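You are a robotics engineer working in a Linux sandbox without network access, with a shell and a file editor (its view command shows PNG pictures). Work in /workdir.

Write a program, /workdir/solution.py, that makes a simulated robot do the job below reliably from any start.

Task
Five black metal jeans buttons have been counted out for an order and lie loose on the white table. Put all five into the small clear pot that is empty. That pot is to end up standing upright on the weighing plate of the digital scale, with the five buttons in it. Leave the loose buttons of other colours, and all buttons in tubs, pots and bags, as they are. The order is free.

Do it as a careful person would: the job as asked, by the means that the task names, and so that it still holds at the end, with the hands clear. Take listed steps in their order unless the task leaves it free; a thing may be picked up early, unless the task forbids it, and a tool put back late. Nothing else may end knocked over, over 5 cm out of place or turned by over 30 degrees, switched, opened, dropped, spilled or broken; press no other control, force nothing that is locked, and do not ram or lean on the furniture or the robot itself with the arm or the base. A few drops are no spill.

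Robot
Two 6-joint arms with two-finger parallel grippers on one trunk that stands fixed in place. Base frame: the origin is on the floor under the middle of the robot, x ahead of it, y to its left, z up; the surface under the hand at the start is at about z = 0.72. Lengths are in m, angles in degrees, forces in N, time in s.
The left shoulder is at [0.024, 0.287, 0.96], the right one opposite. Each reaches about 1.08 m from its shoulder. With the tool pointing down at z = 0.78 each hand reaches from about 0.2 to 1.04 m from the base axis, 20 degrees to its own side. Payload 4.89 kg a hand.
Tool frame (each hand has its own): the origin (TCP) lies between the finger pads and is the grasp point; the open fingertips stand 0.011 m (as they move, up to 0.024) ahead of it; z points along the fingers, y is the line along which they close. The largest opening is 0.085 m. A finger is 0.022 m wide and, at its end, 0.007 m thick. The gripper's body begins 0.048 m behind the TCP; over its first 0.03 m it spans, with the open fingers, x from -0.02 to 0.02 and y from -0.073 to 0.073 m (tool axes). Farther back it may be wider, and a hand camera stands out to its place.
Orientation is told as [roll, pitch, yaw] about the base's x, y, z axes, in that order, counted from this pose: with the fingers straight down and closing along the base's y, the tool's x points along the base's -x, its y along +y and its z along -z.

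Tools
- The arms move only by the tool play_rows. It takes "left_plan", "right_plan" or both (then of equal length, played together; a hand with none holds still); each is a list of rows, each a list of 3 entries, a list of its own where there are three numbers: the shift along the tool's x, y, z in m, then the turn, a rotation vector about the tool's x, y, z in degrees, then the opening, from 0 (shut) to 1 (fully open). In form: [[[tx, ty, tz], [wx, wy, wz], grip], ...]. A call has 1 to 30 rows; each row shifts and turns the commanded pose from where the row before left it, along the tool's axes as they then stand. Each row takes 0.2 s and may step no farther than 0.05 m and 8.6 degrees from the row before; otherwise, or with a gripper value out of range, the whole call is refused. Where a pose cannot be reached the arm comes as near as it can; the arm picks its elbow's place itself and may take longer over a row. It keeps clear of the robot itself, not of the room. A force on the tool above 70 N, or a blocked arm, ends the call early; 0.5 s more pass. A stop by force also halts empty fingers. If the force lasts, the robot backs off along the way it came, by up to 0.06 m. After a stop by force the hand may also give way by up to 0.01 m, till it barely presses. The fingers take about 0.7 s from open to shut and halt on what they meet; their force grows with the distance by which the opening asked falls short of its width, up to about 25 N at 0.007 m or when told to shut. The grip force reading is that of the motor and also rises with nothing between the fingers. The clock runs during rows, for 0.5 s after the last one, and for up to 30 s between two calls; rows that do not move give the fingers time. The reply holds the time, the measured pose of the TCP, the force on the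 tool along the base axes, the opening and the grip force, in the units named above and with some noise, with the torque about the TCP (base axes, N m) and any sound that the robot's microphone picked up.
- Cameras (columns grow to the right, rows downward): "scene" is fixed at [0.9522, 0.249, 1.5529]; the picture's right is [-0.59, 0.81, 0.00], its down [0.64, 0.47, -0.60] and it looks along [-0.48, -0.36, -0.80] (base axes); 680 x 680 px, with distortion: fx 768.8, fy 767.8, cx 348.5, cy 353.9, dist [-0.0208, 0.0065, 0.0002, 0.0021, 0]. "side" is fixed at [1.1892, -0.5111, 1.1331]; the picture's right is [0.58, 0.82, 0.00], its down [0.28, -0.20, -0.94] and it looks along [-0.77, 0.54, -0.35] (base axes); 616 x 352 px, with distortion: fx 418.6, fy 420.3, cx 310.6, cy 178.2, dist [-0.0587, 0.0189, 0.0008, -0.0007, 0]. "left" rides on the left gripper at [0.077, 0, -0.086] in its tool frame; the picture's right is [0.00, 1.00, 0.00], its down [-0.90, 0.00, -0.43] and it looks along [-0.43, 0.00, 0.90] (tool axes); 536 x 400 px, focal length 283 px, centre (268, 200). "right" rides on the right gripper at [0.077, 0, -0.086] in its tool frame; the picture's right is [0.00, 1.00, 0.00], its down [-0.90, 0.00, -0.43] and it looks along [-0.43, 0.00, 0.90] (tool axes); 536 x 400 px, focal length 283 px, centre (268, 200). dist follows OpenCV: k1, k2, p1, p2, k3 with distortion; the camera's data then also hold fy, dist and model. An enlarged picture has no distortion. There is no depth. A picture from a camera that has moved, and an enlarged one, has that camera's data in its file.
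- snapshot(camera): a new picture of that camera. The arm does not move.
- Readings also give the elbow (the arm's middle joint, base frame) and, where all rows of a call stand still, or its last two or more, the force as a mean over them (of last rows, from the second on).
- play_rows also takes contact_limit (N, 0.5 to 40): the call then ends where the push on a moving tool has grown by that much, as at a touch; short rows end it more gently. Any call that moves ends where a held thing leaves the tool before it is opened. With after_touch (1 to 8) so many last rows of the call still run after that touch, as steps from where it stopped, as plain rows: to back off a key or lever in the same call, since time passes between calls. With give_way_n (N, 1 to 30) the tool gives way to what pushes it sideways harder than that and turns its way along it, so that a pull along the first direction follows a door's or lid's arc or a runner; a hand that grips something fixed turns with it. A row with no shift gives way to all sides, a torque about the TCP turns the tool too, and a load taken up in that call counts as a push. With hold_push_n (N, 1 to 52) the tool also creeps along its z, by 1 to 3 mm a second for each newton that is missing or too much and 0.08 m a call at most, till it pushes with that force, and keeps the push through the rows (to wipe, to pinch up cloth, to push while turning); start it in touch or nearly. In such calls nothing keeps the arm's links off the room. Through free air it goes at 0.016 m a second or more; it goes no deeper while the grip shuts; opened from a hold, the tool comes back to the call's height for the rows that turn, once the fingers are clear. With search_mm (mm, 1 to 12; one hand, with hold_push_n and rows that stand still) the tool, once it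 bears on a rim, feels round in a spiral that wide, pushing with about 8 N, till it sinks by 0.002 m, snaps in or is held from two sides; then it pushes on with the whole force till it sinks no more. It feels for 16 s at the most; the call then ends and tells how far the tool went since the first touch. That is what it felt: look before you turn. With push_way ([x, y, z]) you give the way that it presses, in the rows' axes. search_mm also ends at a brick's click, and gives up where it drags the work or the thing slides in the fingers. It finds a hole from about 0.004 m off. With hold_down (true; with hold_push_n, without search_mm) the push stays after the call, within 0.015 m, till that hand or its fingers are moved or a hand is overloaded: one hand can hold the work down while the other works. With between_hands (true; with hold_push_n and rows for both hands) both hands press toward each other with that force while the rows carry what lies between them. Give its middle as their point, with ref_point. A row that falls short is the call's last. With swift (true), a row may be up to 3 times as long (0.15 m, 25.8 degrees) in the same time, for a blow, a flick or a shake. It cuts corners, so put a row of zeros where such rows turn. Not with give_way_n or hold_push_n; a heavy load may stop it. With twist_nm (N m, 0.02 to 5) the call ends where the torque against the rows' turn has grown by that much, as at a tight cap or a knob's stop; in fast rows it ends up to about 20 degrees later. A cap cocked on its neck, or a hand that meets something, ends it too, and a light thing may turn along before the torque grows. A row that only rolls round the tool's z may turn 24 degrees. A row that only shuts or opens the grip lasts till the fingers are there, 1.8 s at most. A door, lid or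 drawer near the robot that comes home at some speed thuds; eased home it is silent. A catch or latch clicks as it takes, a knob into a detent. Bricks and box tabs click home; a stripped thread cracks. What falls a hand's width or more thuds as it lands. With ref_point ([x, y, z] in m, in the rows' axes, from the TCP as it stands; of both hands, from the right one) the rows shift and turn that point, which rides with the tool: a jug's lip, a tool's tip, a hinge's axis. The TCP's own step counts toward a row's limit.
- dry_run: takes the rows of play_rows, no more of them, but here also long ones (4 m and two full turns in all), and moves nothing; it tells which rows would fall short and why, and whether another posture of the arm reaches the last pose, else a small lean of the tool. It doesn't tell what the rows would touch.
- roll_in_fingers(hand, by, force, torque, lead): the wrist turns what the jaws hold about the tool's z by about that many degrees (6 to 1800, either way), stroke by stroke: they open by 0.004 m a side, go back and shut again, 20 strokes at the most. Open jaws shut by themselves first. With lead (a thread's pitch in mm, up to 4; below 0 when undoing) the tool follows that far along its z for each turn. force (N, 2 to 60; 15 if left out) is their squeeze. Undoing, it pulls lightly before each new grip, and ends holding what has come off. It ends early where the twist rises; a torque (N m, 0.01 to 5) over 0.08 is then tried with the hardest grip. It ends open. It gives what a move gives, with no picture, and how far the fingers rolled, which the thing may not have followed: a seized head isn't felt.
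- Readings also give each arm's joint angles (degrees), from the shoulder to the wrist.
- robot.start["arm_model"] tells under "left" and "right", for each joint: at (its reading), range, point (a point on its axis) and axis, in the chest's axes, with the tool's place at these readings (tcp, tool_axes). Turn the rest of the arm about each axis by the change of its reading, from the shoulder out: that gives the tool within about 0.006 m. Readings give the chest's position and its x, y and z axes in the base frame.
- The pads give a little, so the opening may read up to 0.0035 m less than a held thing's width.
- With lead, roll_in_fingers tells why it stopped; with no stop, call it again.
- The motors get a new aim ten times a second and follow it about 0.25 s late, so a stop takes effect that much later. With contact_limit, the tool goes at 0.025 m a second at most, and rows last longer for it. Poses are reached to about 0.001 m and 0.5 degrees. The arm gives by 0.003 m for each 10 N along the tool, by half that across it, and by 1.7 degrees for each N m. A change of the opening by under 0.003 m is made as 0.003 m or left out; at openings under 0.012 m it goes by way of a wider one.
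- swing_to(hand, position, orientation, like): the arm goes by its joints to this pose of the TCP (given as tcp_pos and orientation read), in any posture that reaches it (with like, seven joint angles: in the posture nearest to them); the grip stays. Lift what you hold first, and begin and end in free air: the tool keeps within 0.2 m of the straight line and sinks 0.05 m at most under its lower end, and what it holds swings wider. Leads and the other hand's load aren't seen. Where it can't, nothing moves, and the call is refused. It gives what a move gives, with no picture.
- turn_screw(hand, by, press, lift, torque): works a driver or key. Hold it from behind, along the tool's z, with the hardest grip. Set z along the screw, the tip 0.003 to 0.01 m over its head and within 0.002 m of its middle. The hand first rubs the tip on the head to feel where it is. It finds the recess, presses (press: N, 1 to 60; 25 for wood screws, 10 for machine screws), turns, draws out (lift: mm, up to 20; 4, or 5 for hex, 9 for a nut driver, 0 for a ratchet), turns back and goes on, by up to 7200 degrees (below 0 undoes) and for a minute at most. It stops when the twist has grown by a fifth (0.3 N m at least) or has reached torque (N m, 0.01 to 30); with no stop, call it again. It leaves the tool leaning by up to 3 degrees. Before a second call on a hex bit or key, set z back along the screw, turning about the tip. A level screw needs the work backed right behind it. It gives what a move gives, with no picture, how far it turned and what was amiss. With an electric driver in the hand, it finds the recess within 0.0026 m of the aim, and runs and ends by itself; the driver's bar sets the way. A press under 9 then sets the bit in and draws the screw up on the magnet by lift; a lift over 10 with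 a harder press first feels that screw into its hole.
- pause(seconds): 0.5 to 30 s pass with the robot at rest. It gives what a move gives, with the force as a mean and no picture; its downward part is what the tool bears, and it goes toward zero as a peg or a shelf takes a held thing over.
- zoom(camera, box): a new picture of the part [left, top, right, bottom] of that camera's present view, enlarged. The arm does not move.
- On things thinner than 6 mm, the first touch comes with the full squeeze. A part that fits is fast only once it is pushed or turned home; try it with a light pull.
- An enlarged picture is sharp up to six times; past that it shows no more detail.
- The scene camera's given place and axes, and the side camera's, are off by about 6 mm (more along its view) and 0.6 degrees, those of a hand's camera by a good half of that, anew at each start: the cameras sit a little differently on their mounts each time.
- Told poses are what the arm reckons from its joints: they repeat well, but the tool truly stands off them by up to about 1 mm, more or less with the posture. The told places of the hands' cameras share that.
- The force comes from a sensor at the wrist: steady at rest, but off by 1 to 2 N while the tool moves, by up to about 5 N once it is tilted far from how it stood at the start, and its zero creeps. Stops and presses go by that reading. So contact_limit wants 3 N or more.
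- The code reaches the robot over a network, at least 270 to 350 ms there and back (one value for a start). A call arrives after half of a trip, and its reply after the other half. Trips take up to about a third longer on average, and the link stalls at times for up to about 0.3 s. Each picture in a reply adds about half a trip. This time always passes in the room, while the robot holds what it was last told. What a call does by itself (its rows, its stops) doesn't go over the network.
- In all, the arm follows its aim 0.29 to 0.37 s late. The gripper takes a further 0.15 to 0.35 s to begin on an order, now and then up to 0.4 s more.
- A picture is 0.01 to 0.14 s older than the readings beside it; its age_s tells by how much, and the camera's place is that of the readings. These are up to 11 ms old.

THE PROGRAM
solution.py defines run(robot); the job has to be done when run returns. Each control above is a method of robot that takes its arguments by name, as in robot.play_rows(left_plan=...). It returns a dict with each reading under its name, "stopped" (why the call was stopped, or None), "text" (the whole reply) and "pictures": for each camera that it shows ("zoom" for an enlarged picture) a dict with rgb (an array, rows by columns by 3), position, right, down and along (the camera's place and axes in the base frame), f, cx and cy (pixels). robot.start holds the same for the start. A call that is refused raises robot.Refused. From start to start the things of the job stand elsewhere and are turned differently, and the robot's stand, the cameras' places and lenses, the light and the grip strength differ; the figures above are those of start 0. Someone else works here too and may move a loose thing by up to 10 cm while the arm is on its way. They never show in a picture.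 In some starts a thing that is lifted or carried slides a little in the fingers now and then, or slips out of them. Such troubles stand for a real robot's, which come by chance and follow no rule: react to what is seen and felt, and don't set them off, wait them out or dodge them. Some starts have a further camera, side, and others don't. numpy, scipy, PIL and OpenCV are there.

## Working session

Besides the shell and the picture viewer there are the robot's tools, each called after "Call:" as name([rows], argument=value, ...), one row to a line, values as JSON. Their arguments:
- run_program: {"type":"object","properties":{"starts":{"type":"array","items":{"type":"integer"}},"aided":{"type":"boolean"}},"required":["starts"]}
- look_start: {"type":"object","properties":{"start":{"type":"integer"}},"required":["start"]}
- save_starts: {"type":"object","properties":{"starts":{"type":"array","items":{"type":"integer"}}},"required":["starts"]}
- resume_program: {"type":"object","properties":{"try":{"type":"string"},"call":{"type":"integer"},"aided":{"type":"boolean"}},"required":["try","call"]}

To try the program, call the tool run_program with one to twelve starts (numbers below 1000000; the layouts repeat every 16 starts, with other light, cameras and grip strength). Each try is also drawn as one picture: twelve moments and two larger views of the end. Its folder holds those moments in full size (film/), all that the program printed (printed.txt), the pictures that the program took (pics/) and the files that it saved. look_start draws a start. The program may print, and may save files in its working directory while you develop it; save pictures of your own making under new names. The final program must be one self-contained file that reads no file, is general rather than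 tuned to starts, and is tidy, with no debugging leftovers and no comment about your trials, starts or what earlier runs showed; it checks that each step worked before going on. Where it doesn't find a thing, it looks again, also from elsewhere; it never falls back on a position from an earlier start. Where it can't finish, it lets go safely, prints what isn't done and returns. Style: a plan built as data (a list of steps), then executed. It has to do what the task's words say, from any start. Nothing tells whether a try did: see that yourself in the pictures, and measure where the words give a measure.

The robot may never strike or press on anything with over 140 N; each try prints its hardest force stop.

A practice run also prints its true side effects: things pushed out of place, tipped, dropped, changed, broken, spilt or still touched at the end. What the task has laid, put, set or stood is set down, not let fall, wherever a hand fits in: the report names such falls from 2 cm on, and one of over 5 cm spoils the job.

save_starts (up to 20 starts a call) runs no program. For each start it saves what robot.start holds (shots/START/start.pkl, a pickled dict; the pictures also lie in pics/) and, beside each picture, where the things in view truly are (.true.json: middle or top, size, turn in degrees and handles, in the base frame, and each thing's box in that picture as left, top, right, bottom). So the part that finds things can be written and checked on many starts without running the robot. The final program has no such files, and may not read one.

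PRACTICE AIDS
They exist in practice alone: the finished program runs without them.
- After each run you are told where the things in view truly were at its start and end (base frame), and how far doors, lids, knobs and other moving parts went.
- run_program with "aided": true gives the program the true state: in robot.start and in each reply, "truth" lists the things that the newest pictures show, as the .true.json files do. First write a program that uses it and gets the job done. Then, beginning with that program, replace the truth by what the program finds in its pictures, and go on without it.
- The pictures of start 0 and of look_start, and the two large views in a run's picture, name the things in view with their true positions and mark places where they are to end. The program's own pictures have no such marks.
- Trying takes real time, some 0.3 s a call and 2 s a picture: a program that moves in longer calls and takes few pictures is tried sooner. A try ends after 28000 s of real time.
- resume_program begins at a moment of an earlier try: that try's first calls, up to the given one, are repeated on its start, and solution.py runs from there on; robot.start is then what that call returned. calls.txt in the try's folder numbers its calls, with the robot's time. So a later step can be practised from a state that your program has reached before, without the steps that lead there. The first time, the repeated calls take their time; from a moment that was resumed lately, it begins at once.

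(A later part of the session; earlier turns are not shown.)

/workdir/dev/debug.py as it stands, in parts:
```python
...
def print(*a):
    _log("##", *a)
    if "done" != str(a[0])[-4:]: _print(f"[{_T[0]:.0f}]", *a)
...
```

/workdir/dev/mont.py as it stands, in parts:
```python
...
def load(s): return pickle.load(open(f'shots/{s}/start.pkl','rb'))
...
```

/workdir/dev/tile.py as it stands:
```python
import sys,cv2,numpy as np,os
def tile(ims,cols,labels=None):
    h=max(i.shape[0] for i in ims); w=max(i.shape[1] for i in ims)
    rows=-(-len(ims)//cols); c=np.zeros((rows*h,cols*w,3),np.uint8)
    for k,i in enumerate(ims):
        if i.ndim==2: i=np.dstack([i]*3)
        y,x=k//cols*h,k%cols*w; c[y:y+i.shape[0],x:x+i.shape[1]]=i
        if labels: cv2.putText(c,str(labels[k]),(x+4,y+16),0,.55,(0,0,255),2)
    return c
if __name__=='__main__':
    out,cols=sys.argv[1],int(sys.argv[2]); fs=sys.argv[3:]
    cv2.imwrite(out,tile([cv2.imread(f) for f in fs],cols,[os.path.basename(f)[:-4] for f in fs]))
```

View /workdir/runs/007_start1/film.png

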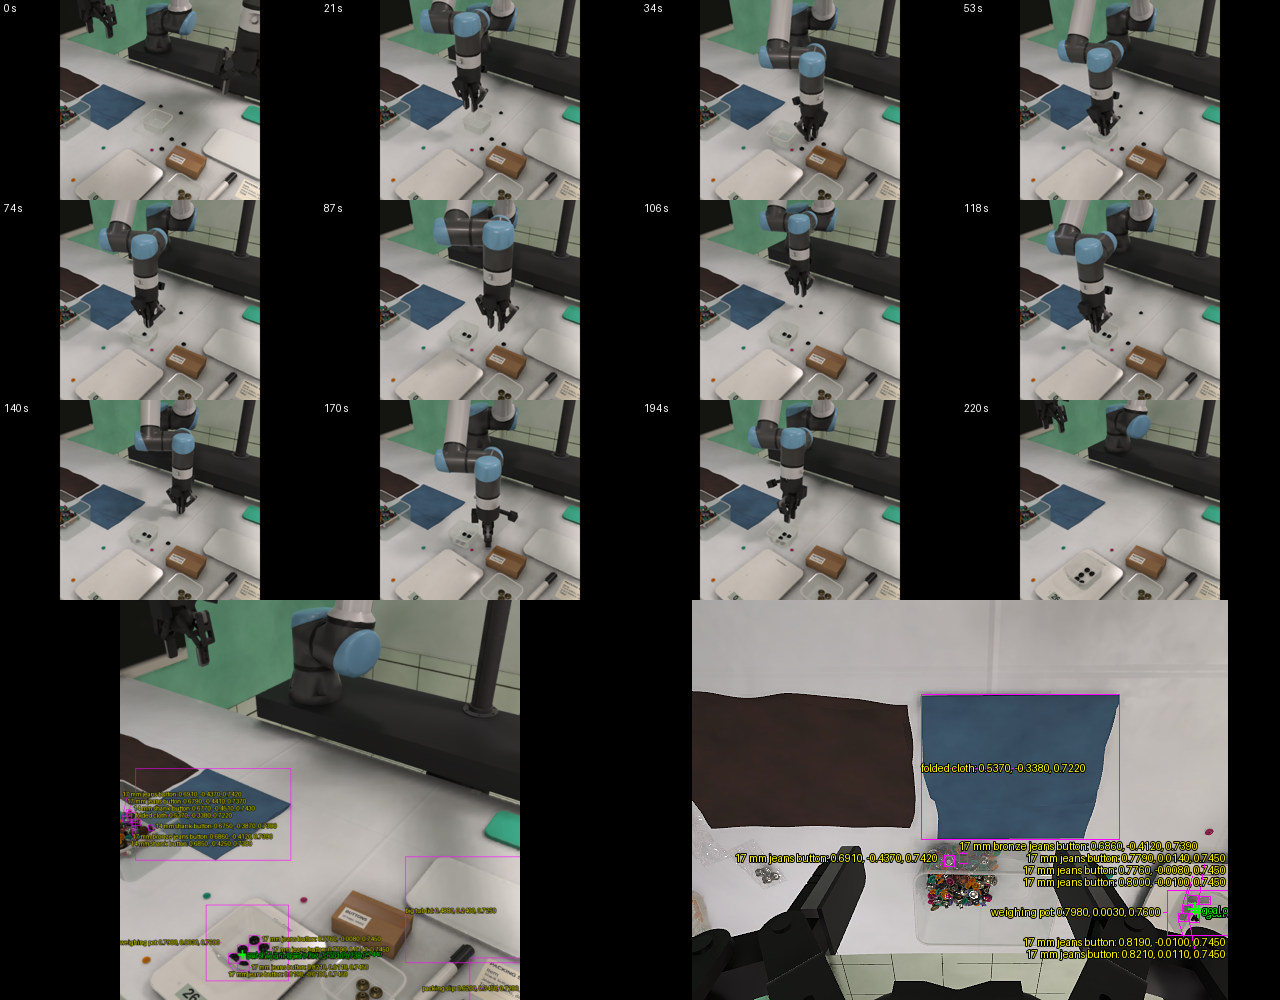

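```bash
cd /workdir; python3 - <<'E'
import pickle,numpy as np
np.set_printoptions(precision=4,suppress=True)
for s in (0,7,21):
    d=pickle.load(open(f'shots/{s}/start.pkl','rb')); m=d['arm_model']['right']
    print(d['chest position'])
    if s==0:
        for k,v in m.items(): print(k,np.array(v))
E
grep -v "pot_contents\|free_spot\|button_yaw" runs/007_start1/debug.txt | cut -c1-215 | sed -n 50,130p
```

```text
[0.0001, 0.0001, 0.9601]
at [  1.22  -7.49   0.   108.16 100.67  89.98   1.21]
range [[-170.  170.]
 [ -95.  112.]
 [   0.    0.]
 [   2.  164.]
 [ -66.  273.]
 [-170.  170.]
 [-175.  175.]]
point [[ 0.06   -0.42    0.    ]
 [ 0.0571 -0.282   0.    ]
 [ 0.0571 -0.282   0.    ]
 [ 0.0045 -0.4142  0.4214]
 [ 0.3896 -0.406   0.3488]
 [ 0.3869 -0.279   0.3488]
 [ 0.4869 -0.2768  0.2488]]
axis [[ 0.      0.      1.    ]
 [-0.0213  0.9998  0.    ]
 [ 0.      0.      0.    ]
 [-0.0213  0.9998  0.    ]
 [ 0.0213 -0.9998  0.    ]
 [-0.9998 -0.0213  0.    ]
 [-0.0001  0.0003 -1.    ]]
slides [False False False False False False False]
tcp [ 0.4868 -0.2768  0.1067]
tool_axes [[-1.     -0.0002  0.0001]
 [-0.0002  1.      0.0003]
 [-0.0001  0.0003 -1.    ]]
[0.0001, -0.0, 0.9601]
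[0.0, -0.0, 0.9599]
[  43.9] inspect_pot [ [0.542, -0.0688] 2.8665 0]  -> P(0.6239 -0.0678 0.0000 5.8 0.0 0.0)
[  43.9] confirm_pot []  RAISED Setback('the pot needed another look')
[  43.9] ## put button 1 into the pot: the pot needed another look
[  46.4]   play r 3  to P(0.6032 -0.0810 0.0532 5.8 0.0 0.0) got P(0.6034 -0.0807 0.0531 5.4 -0.1 -0.0) w 0.0068/0.0000 F [-0.3, -0.2, 0.8] 
[  46.4] picture 9
[  46.4] search_outline [[V9] POT  0.0000 1]  -> [[0.4556 P(0.6226 -0.0677 0.0000 6.6 0.0 0.0)]]
[  46.4] confirm_pot []  -> None
[  50.7]   play r 13 {'contact_limit': 4.0} to P(0.6032 -0.0810 0.0042 5.8 0.0 0.0) got P(0.6034 -0.0806 0.0066 5.9 -0.1 -0.0) w 0.0068/0.0000 F [0.1, -0.2, 1.4] stopped in row 13 (right hand): the force on the tool
[  50.7] lower [ P(0.6032 -0.0810 0.0072 5.8 0.0 0.0) 0.0030]  -> True
[  53.0]   play r 1  to P(0.6033 -0.0808 0.0066 5.9 -0.0 -0.0) got P(0.6034 -0.0806 0.0066 5.9 -0.1 -0.0) w 0.0141/0.0140 F [0.4, -0.3, 0.4] 
[  54.6]   play r 3  to P(0.6033 -0.0808 0.0730 5.9 -0.1 -0.0) got P(0.6028 -0.0809 0.0725 5.9 -0.1 -0.0) w 0.0141/0.0140 F [-0.1, -0.1, -0.3] 
[  56.0]   play r 2  to P(0.6620 -0.0639 0.1100 5.8 0.0 0.0) got P(0.6624 -0.0644 0.1101 5.9 -0.1 0.1) w 0.0239/0.0240 F [-0.3, 0.0, 0.0] 
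[  56.0] picture 10
[  56.0] search_outline [[V10] POT  0.0000 2]  -> [[0.4999 P(0.6246 -0.0683 0.0000 4.7 0.0 0.0)] [-0.1574 P(0.7347 -0.0294 0.0000 87.0 0.0 0.0)]]
[  56.0] fit_free [V10] [0.5345 P(0.6249 -0.0672 -0.0038 4.8 0.7 0.1)]
[  56.0] inspect_pot [ [0.6239, -0.0678] 5.8199 1]  -> P(0.6246 -0.0683 0.0000 4.7 0.0 0.0)
[  56.0] ## put button 1 into the pot: done
[  58.0]   play r 2  to P(0.6865 0.0188 0.1200 4.7 0.0 0.0) got P(0.6862 0.0189 0.1200 4.9 -0.2 0.1) w 0.0239/0.0240 F [-0.1, -0.3, 0.6] 
[  58.0] picture 11
[  58.0] buttons_in [ V11 ]  -> [[0.6267, 0.0132]]
[  61.6]   play r 10  to P(0.6267 0.0132 0.0570 -75.2 0.0 0.0) got P(0.6269 0.0136 0.0572 -75.5 0.1 -0.2) w 0.0239/0.0240 F [-0.1, -0.4, 0.1] 
[  61.6] picture 12
[  61.6] buttons_in [ V12 ]  -> [[0.563, 0.0628] [0.625, 0.0144]]
[  61.6] hover_over_button [ [0.6258, 0.0138]]  -> P(0.6258 0.0138 0.0000 -75.2 0.0 0.0)
[  66.5]   play r 16 {'contact_limit': 4.0} to P(0.6258 0.0138 -0.0040 -75.2 0.0 0.0) got P(0.6253 0.0145 -0.0004 -75.4 0.0 -0.1) w 0.0239/0.0240 F [-0.2, -0.1, 1.1] stopped in row 16 (right hand): the force on the 
[  66.5] lower [ P(0.6258 0.0138 0.0000 -75.2 0.0 0.0) 0.0040]  -> True
[  67.7]   play r 1  to P(0.6258 0.0138 0.0038 -75.2 0.0 0.0) got P(0.6256 0.0145 0.0038 -75.4 0.1 -0.2) w 0.0239/0.0240 F [-0.4, -0.2, -0.1] 
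[  69.5]   play r 1  to P(0.6257 0.0141 0.0038 -75.3 0.0 -0.1) got P(0.6258 0.0141 0.0039 -75.1 0.3 0.1) w 0.0068/0.0000 F [-0.2, -0.3, 0.0] 
[  71.2]   play r 3  to P(0.6257 0.0141 0.0532 -75.2 0.1 -0.0) got P(0.6257 0.0142 0.0534 -75.1 0.3 0.1) w 0.0068/0.0000 F [-0.1, -0.4, -0.5] 
[  71.2] ## pick up button 2: done
[  74.1]   play r 10  to P(0.6018 -0.0592 0.0532 4.7 0.0 0.0) got P(0.6015 -0.0594 0.0532 4.5 -0.0 0.1) w 0.0068/0.0000 F [0.0, -0.2, 0.3] 
[  74.1] picture 13
[  74.1] search_outline [[V13] POT  0.0000 1]  -> [[0.4530 P(0.6237 -0.0679 0.0000 7.3 0.0 0.0)]]
[  74.1] confirm_pot []  -> None
[  78.7]   play r 13 {'contact_limit': 4.0} to P(0.6018 -0.0592 0.0042 4.7 0.0 0.0) got P(0.6020 -0.0590 0.0064 4.9 -0.1 0.1) w 0.0068/0.0000 F [0.0, -0.8, 0.8] stopped in row 13 (right hand): the force on the tool 
[  78.7] lower [ P(0.6018 -0.0592 0.0072 4.7 0.0 0.0) 0.0030]  -> True
[  80.8]   play r 1  to P(0.6019 -0.0591 0.0064 4.8 -0.0 0.0) got P(0.6020 -0.0590 0.0064 4.9 -0.1 0.1) w 0.0141/0.0140 F [0.3, -0.8, 0.1] 
[  82.5]   play r 3  to P(0.6019 -0.0591 0.0730 4.8 -0.1 0.1) got P(0.6015 -0.0596 0.0735 4.9 0.0 0.0) w 0.0141/0.0140 F [-0.3, -0.2, 0.3] 
[  84.6]   play r 2  to P(0.6627 -0.0652 0.1100 4.7 0.0 0.0) got P(0.6631 -0.0652 0.1098 4.9 -0.1 0.1) w 0.0239/0.0240 F [-0.5, -0.2, -0.1] 
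[  84.6] picture 14
[  84.6] search_outline [[V14] POT  0.0000 2]  -> [[0.4910 P(0.6249 -0.0686 0.0000 4.9 0.0 0.0)] [-0.1359 P(0.7349 -0.0299 0.0000 86.4 0.0 0.0)]]
[  84.6] fit_free [V14] [0.5294 P(0.6252 -0.0673 -0.0044 5.1 0.6 -0.0)]
[  84.6] inspect_pot [ [0.6246, -0.0683] 4.6817 2]  -> P(0.6249 -0.0686 0.0000 4.9 0.0 0.0)
[  84.6] ## put button 2 into the pot: done
[  87.1]   play r 4  to P(0.6238 0.0683 0.1200 4.9 0.0 0.0) got P(0.6240 0.0689 0.1200 4.9 -0.2 0.1) w 0.0239/0.0240 F [0.0, -0.6, 0.3] 
[  87.1] picture 15
[  87.1] buttons_in [ V15 ]  -> [[0.5638, 0.0632]]
[  89.2]   play r 2  to P(0.5638 0.0632 0.0570 4.9 0.0 0.0) got P(0.5639 0.0633 0.0573 4.9 -0.1 -0.0) w 0.0239/0.0240 F [0.1, 0.0, 0.3] 
[  89.2] picture 16
[  89.2] buttons_in [ V16 ]  -> [[0.5621, 0.0632]]
[  89.2] hover_over_button [ [0.5631, 0.063]]  -> P(0.5629 0.0632 0.0000 4.9 0.0 0.0)
[  93.8]   play r 16 {'contact_limit': 4.0} to P(0.5629 0.0632 -0.0040 4.9 0.0 0.0) got P(0.5632 0.0637 -0.0003 4.9 -0.0 0.1) w 0.0239/0.0240 F [-0.2, -0.2, 1.2] stopped in row 16 (right hand): the force on the tool
[  93.8] lower [ P(0.5629 0.0632 0.0000 4.9 0.0 0.0) 0.0040]  -> True
[  95.1]   play r 1  to P(0.5629 0.0632 0.0039 4.9 0.0 0.0) got P(0.5624 0.0633 0.0034 4.9 -0.1 0.1) w 0.0239/0.0240 F [0.1, -0.2, 0.0] 
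[  96.9]   play r 1  to P(0.5627 0.0632 0.0037 4.9 -0.0 0.0) got P(0.5626 0.0636 0.0039 4.9 -0.1 0.1) w 0.0061/0.0000 F [0.1, -0.4, 0.9] 
[  98.6]   play r 3  to P(0.5627 0.0634 0.0532 4.9 -0.1 0.1) got P(0.5626 0.0628 0.0530 4.9 -0.1 0.1) w 0.0061/0.0000 F [-0.1, 0.0, -0.5] 
[  98.6] ## pick up button 3: done
[ 100.6]   play r 6  to P(0.6477 -0.0777 0.0532 4.9 0.0 0.0) got P(0.6270 -0.0440 0.0529 4.9 -0.0 0.1) w 0.0000/0.0000 F [-0.4, 0.0, 0.1] stopped in row 5 (right hand): the held thing left the tool; the commanded po
[ 100.6] ## put button 3 into the pot: what the hand held has slipped out
[ 101.8]   play r 1  to P(0.6270 -0.0440 0.0550 4.9 -0.0 0.0) got P(0.6269 -0.0439 0.0551 4.9 -0.1 0.1) w 0.0000/0.0000 F [-0.4, 0.0, 0.3] 
[ 103.6]   play r 4  to P(0.4872 -0.1311 0.1200 4.9 0.0 0.0) got P(0.4872 -0.1314 0.1201 4.9 0.1 -0.2) w 0.0239/0.0240 F [0.1, 0.3, 0.2] 
[ 103.6] picture 17
[ 103.6] buttons_in [ V17 ]  -> [[0.4154, -0.0436] [0.4247, -0.1379]]
[ 105.6]   play r 2  to P(0.4247 -0.1379 0.0570 4.9 0.0 0.0) got P(0.4241 -0.1380 0.0571 4.9 -0.1 -0.0) w 0.0239/0.0240 F [0.2, -0.3, 0.4] 
[ 105.6] picture 18
[ 105.6] buttons_in [ V18 ]  -> [[0.4233, -0.1376]]
[ 105.6] hover_over_button [ [0.4265, -0.1364]]  -> P(0.4240 -0.1377 0.0000 4.9 0.0 0.0)
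[ 110.3]   play r 16 {'contact_limit': 4.0} to P(0.4240 -0.1377 -0.0040 4.9 0.0 0.0) got P(0.4247 -0.1379 -0.0006 4.9 -0.0 0.1) w 0.0239/0.0240 F [0.1, -0.3, 0.8] stopped in row 16 (right hand): the force on the too
[ 110.3] lower [ P(0.4240 -0.1377 0.0000 4.9 0.0 0.0) 0.0040]  -> True
[ 111.6]   play r 1  to P(0.4240 -0.1377 0.0036 4.9 0.0 0.0) got P(0.4245 -0.1379 0.0037 4.9 -0.1 0.1) w 0.0239/0.0240 F [-0.4, -0.3, 0.1] 
[ 113.2]   play r 1  to P(0.4242 -0.1378 0.0036 4.9 -0.0 0.0) got P(0.4246 -0.1379 0.0038 4.9 -0.0 0.1) w 0.0061/0.0000 F [-0.7, -0.4, 0.4] 
[ 114.9]   play r 3  to P(0.4243 -0.1378 0.0532 4.9 -0.0 0.1) got P(0.4235 -0.1373 0.0530 4.9 -0.1 0.1) w 0.0061/0.0000 F [0.2, -0.7, -0.6] 
[ 114.9] ## pick up button 3: done
[ 117.5]   play r 8  to P(0.6477 -0.0777 0.0532 4.9 0.0 0.0) got P(0.6478 -0.0771 0.0530 4.9 -0.1 0.1) w 0.0061/0.0000 F [0.2, -0.7, -0.4] 
[ 117.5] picture 19
[ 117.5] search_outline [[V19] POT  0.0000 1]  -> [[0.5535 P(0.6234 -0.0686 0.0000 6.0 0.0 0.0)]]
[ 117.5] confirm_pot []  -> None
[ 122.1]   play r 13 {'contact_limit': 4.0} to P(0.6477 -0.0777 0.0042 4.9 0.0 0.0) got P(0.6478 -0.0771 0.0066 4.9 -0.0 0.1) w 0.0061/0.0000 F [0.4, 0.3, 0.9] stopped in row 13 (right hand): the force on the tool c
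[ 122.1] lower [ P(0.6477 -0.0777 0.0072 4.9 0.0 0.0) 0.0030]  -> True
[ 123.7]   play r 1  to P(0.6477 -0.0774 0.0066 4.9 -0.0 0.0) got P(0.6477 -0.0771 0.0066 4.9 -0.1 0.1) w 0.0141/0.0140 F [0.2, -0.3, 0.6] 
[ 125.3]   play r 3  to P(0.6477 -0.0773 0.0730 4.9 -0.0 0.1) got P(0.6479 -0.0771 0.0729 4.9 0.0 0.0) w 0.0141/0.0140 F [-0.4, 0.0, -0.1] 
```

```bash
cd /workdir; grep -v "free_spot\|button_yaw" runs/007_start1/debug.txt | cut -c1-215 | tail -48
```

```text
[ 174.4]   play r 3  to P(0.5908 0.0161 0.0532 -55.1 0.1 0.1) got P(0.5904 0.0159 0.0529 -54.9 0.2 0.1) w 0.0061/0.0000 F [-0.3, -0.2, -0.1] 
[ 174.4] ## pick up button 5: done
[ 177.0]   play r 8  to P(0.6278 -0.0792 0.0532 4.9 0.0 0.0) got P(0.6278 -0.0792 0.0533 4.5 -0.3 -0.2) w 0.0061/0.0000 F [-0.8, 0.5, 0.1] 
[ 177.0] picture 29
[ 177.0] search_outline [[V29] POT  0.0000 1]  -> [[0.5288 P(0.6248 -0.0683 0.0000 6.4 0.0 0.0)]]
[ 177.0] confirm_pot []  -> None
[ 181.4]   play r 13 {'contact_limit': 4.0} to P(0.6278 -0.0792 0.0042 4.9 0.0 0.0) got P(0.6280 -0.0788 0.0066 4.8 -0.1 -0.0) w 0.0061/0.0000 F [0.1, -0.3, 0.4] stopped in row 13 (right hand): the force on the tool
[ 181.4] lower [ P(0.6278 -0.0792 0.0072 4.9 0.0 0.0) 0.0030]  -> True
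[ 183.0]   play r 1  to P(0.6279 -0.0791 0.0066 4.8 -0.0 -0.0) got P(0.6280 -0.0789 0.0066 4.8 -0.1 -0.0) w 0.0141/0.0140 F [-0.1, -0.6, 0.4] 
[ 184.6]   play r 3  to P(0.6279 -0.0790 0.0730 4.8 -0.1 -0.0) got P(0.6280 -0.0791 0.0729 4.8 -0.1 -0.1) w 0.0141/0.0140 F [0.2, -0.1, -0.6] 
[ 186.7]   play r 2  to P(0.6630 -0.0652 0.1100 4.9 0.0 0.0) got P(0.6626 -0.0648 0.1101 4.8 -0.1 -0.0) w 0.0239/0.0240 F [-0.4, -0.4, 0.0] 
[ 186.7] picture 30
[ 186.7] search_outline [[V30] POT  0.0000 2]  -> [[0.4893 P(0.6246 -0.0686 0.0000 4.9 0.0 0.0)] [0.1086 P(0.6427 0.0161 0.0000 81.6 0.0 0.0)]]
[ 186.7] fit_free [V30] [0.5494 P(0.6255 -0.0677 -0.0044 5.3 -0.1 -0.7)]
[ 186.7] pot_contents [V30 P(0.6246 -0.0686 0.0000 4.9 0.0 0.0)]  -> C(5,1047,False)
[ 186.7] inspect_pot [ [0.6249, -0.0684] 4.8725 5]  -> P(0.6246 -0.0686 0.0000 4.9 0.0 0.0)
[ 186.7] ## put button 5 into the pot: done
[ 190.5]   play r 10  to P(0.8163 0.0055 0.2200 79.0 0.0 0.0) got P(0.8163 0.0056 0.2196 79.3 0.0 0.1) w 0.0851/0.0850 F [-0.6, -0.4, 0.1] 
[ 190.5] picture 31
[ 190.5] search_outline [[V31] SCALE  0 2]  -> [[0.7873 P(0.8150 0.0006 0.0000 356.2 0.0 0.0)] [0.1851 P(0.8276 0.1721 0.0000 -0.3 0.0 0.0)]]
[ 190.5] inspect_scale [ [0.815, -0.0013]]  -> P(0.8150 0.0006 0.0000 356.2 0.0 0.0)
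[ 193.8]   play r 7  to P(0.5783 -0.0725 0.0567 94.9 0.7 -8.0) got P(0.5784 -0.0726 0.0568 95.0 0.7 -8.1) w 0.0283/0.0280 F [-0.3, -0.6, 0.0] 
[ 193.8] picture 32
[ 193.8] search_outline [[V32] POT  0.0000 1]  -> [[0.5345 P(0.6223 -0.0683 0.0000 6.3 0.0 0.0)]]
[ 193.8] confirm_pot []  -> None
[ 197.5]   play r 10 {'contact_limit': 4.0} to P(0.5830 -0.0721 0.0230 94.9 0.7 -8.0) got P(0.5831 -0.0717 0.0232 95.0 0.7 -7.9) w 0.0283/0.0280 F [-0.4, -0.4, 0.6] 
[ 197.5] lower [ P(0.5830 -0.0721 0.0230 94.9 0.7 -8.0) 0]  -> False
[ 199.3]   play r 1  to P(0.5830 -0.0720 0.0231 94.9 0.7 -7.9) got P(0.5831 -0.0717 0.0235 95.0 0.7 -8.1) w 0.0044/0.0000 F [0.2, -0.4, 1.1] 
[ 201.2]   play r 4  to P(0.5831 -0.0719 0.0670 95.0 0.7 -8.0) got P(0.5830 -0.0719 0.0669 95.0 0.7 -7.9) w 0.0044/0.0000 F [-0.8, -0.5, -0.3] 
[ 204.1]   play r 9  to P(0.7554 0.0045 0.0670 86.2 -0.5 -8.0) got P(0.7549 0.0042 0.0658 86.1 -0.6 -7.9) w 0.0044/0.0000 F [-0.5, -0.2, -0.5] 
[ 206.9]   play r 15 {'contact_limit': 4.0} to P(0.7554 0.0045 0.0270 86.2 -0.5 -8.0) got P(0.7557 0.0043 0.0414 86.0 -0.6 -8.1) w 0.0044/0.0000 F [-0.8, -0.6, 2.3] stopped in row 10 (right hand): the force on the t
[ 206.9] lower [ P(0.7554 0.0045 0.0410 86.2 -0.5 -8.0) 0.0140]  -> True
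[ 208.5]   play r 1  to P(0.7555 0.0044 0.0414 86.1 -0.5 -8.0) got P(0.7557 0.0043 0.0415 86.1 -0.6 -8.2) w 0.0239/0.0240 F [-0.6, -0.4, 0.7] 
[ 210.4]   play r 4  to P(0.7485 0.0048 0.0909 86.2 -0.5 -8.0) got P(0.7481 0.0043 0.0902 86.1 -0.6 -8.2) w 0.0239/0.0240 F [-0.9, 0.1, -0.2] 
[ 211.8]   play r 2  to P(0.7994 0.0367 0.1280 86.2 0.0 0.0) got P(0.7994 0.0365 0.1273 86.1 0.0 0.0) w 0.0239/0.0240 F [-0.3, -0.4, -0.4] 
[ 211.8] picture 33
[ 211.8] search_outline [[V33] POT  0.0180 2]  -> [[0.3953 P(0.7993 0.0023 0.0180 86.2 0.0 0.0)] [0.0078 P(0.8551 0.0106 0.0180 85.6 0.0 0.0)]]
[ 211.8] fit_free [V33] [0.4948 P(0.7991 0.0047 0.0123 86.4 0.3 0.0)]
[ 211.8] pot_contents [V33 P(0.7993 0.0023 0.0180 86.2 0.0 0.0)]  -> C(5,1040,False)
[ 211.8] inspect_pot [ [0.7971, 0.0018] 86.2099 5]  -> P(0.7993 0.0023 0.0180 86.2 0.0 0.0)
[ 214.8]   play r 3  to P(0.8163 0.0073 0.2200 79.1 0.0 0.0) got P(0.8166 0.0074 0.2202 79.2 0.0 0.1) w 0.0851/0.0850 F [-0.3, 0.4, 0.0] 
[ 214.8] picture 34
[ 214.8] search_outline [[V34] SCALE  0 2]  -> [[0.7679 P(0.8141 0.0008 0.0000 356.2 0.0 0.0)] [0.2081 P(0.8198 0.0448 0.0000 352.1 0.0 0.0)]]
[ 214.8] inspect_scale [ [0.815, 0.0006]]  -> P(0.8141 0.0008 0.0000 356.2 0.0 0.0)
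[ 214.8] ## stand the pot on the weighing plate: done
[ 219.4]   play r 13  to P(0.4801 -0.4200 0.2800 0.0 0.0 0.0) got P(0.4813 -0.4200 0.2806 0.1 0.2 0.0) w 0.0851/0.0850 F [0.2, 0.4, -0.2] 
[ 219.4] ## take the hand clear: done
[ 219.4] ## The job is done.
```

```bash
cd /workdir; cat > dev/pv.py <<'E'
import sys,pickle,cv2,numpy as np
sys.path.insert(0,'dev')
from tile import tile
run=sys.argv[1]; cols=int(sys.argv[2]); P=pickle.load(open(f'runs/{run}/pics.pkl','rb'))
idx=[int(a)%len(P) for a in sys.argv[3:]]
cv2.imwrite('view/a.png',tile([np.uint8(P[i]['rgb'])[...,::-1] for i in idx],cols,idx))
E
python3 dev/pv.py 007_start1 3 4 5 6 7 8 -4 -3 -2 -1
```

```text
(no output)
```

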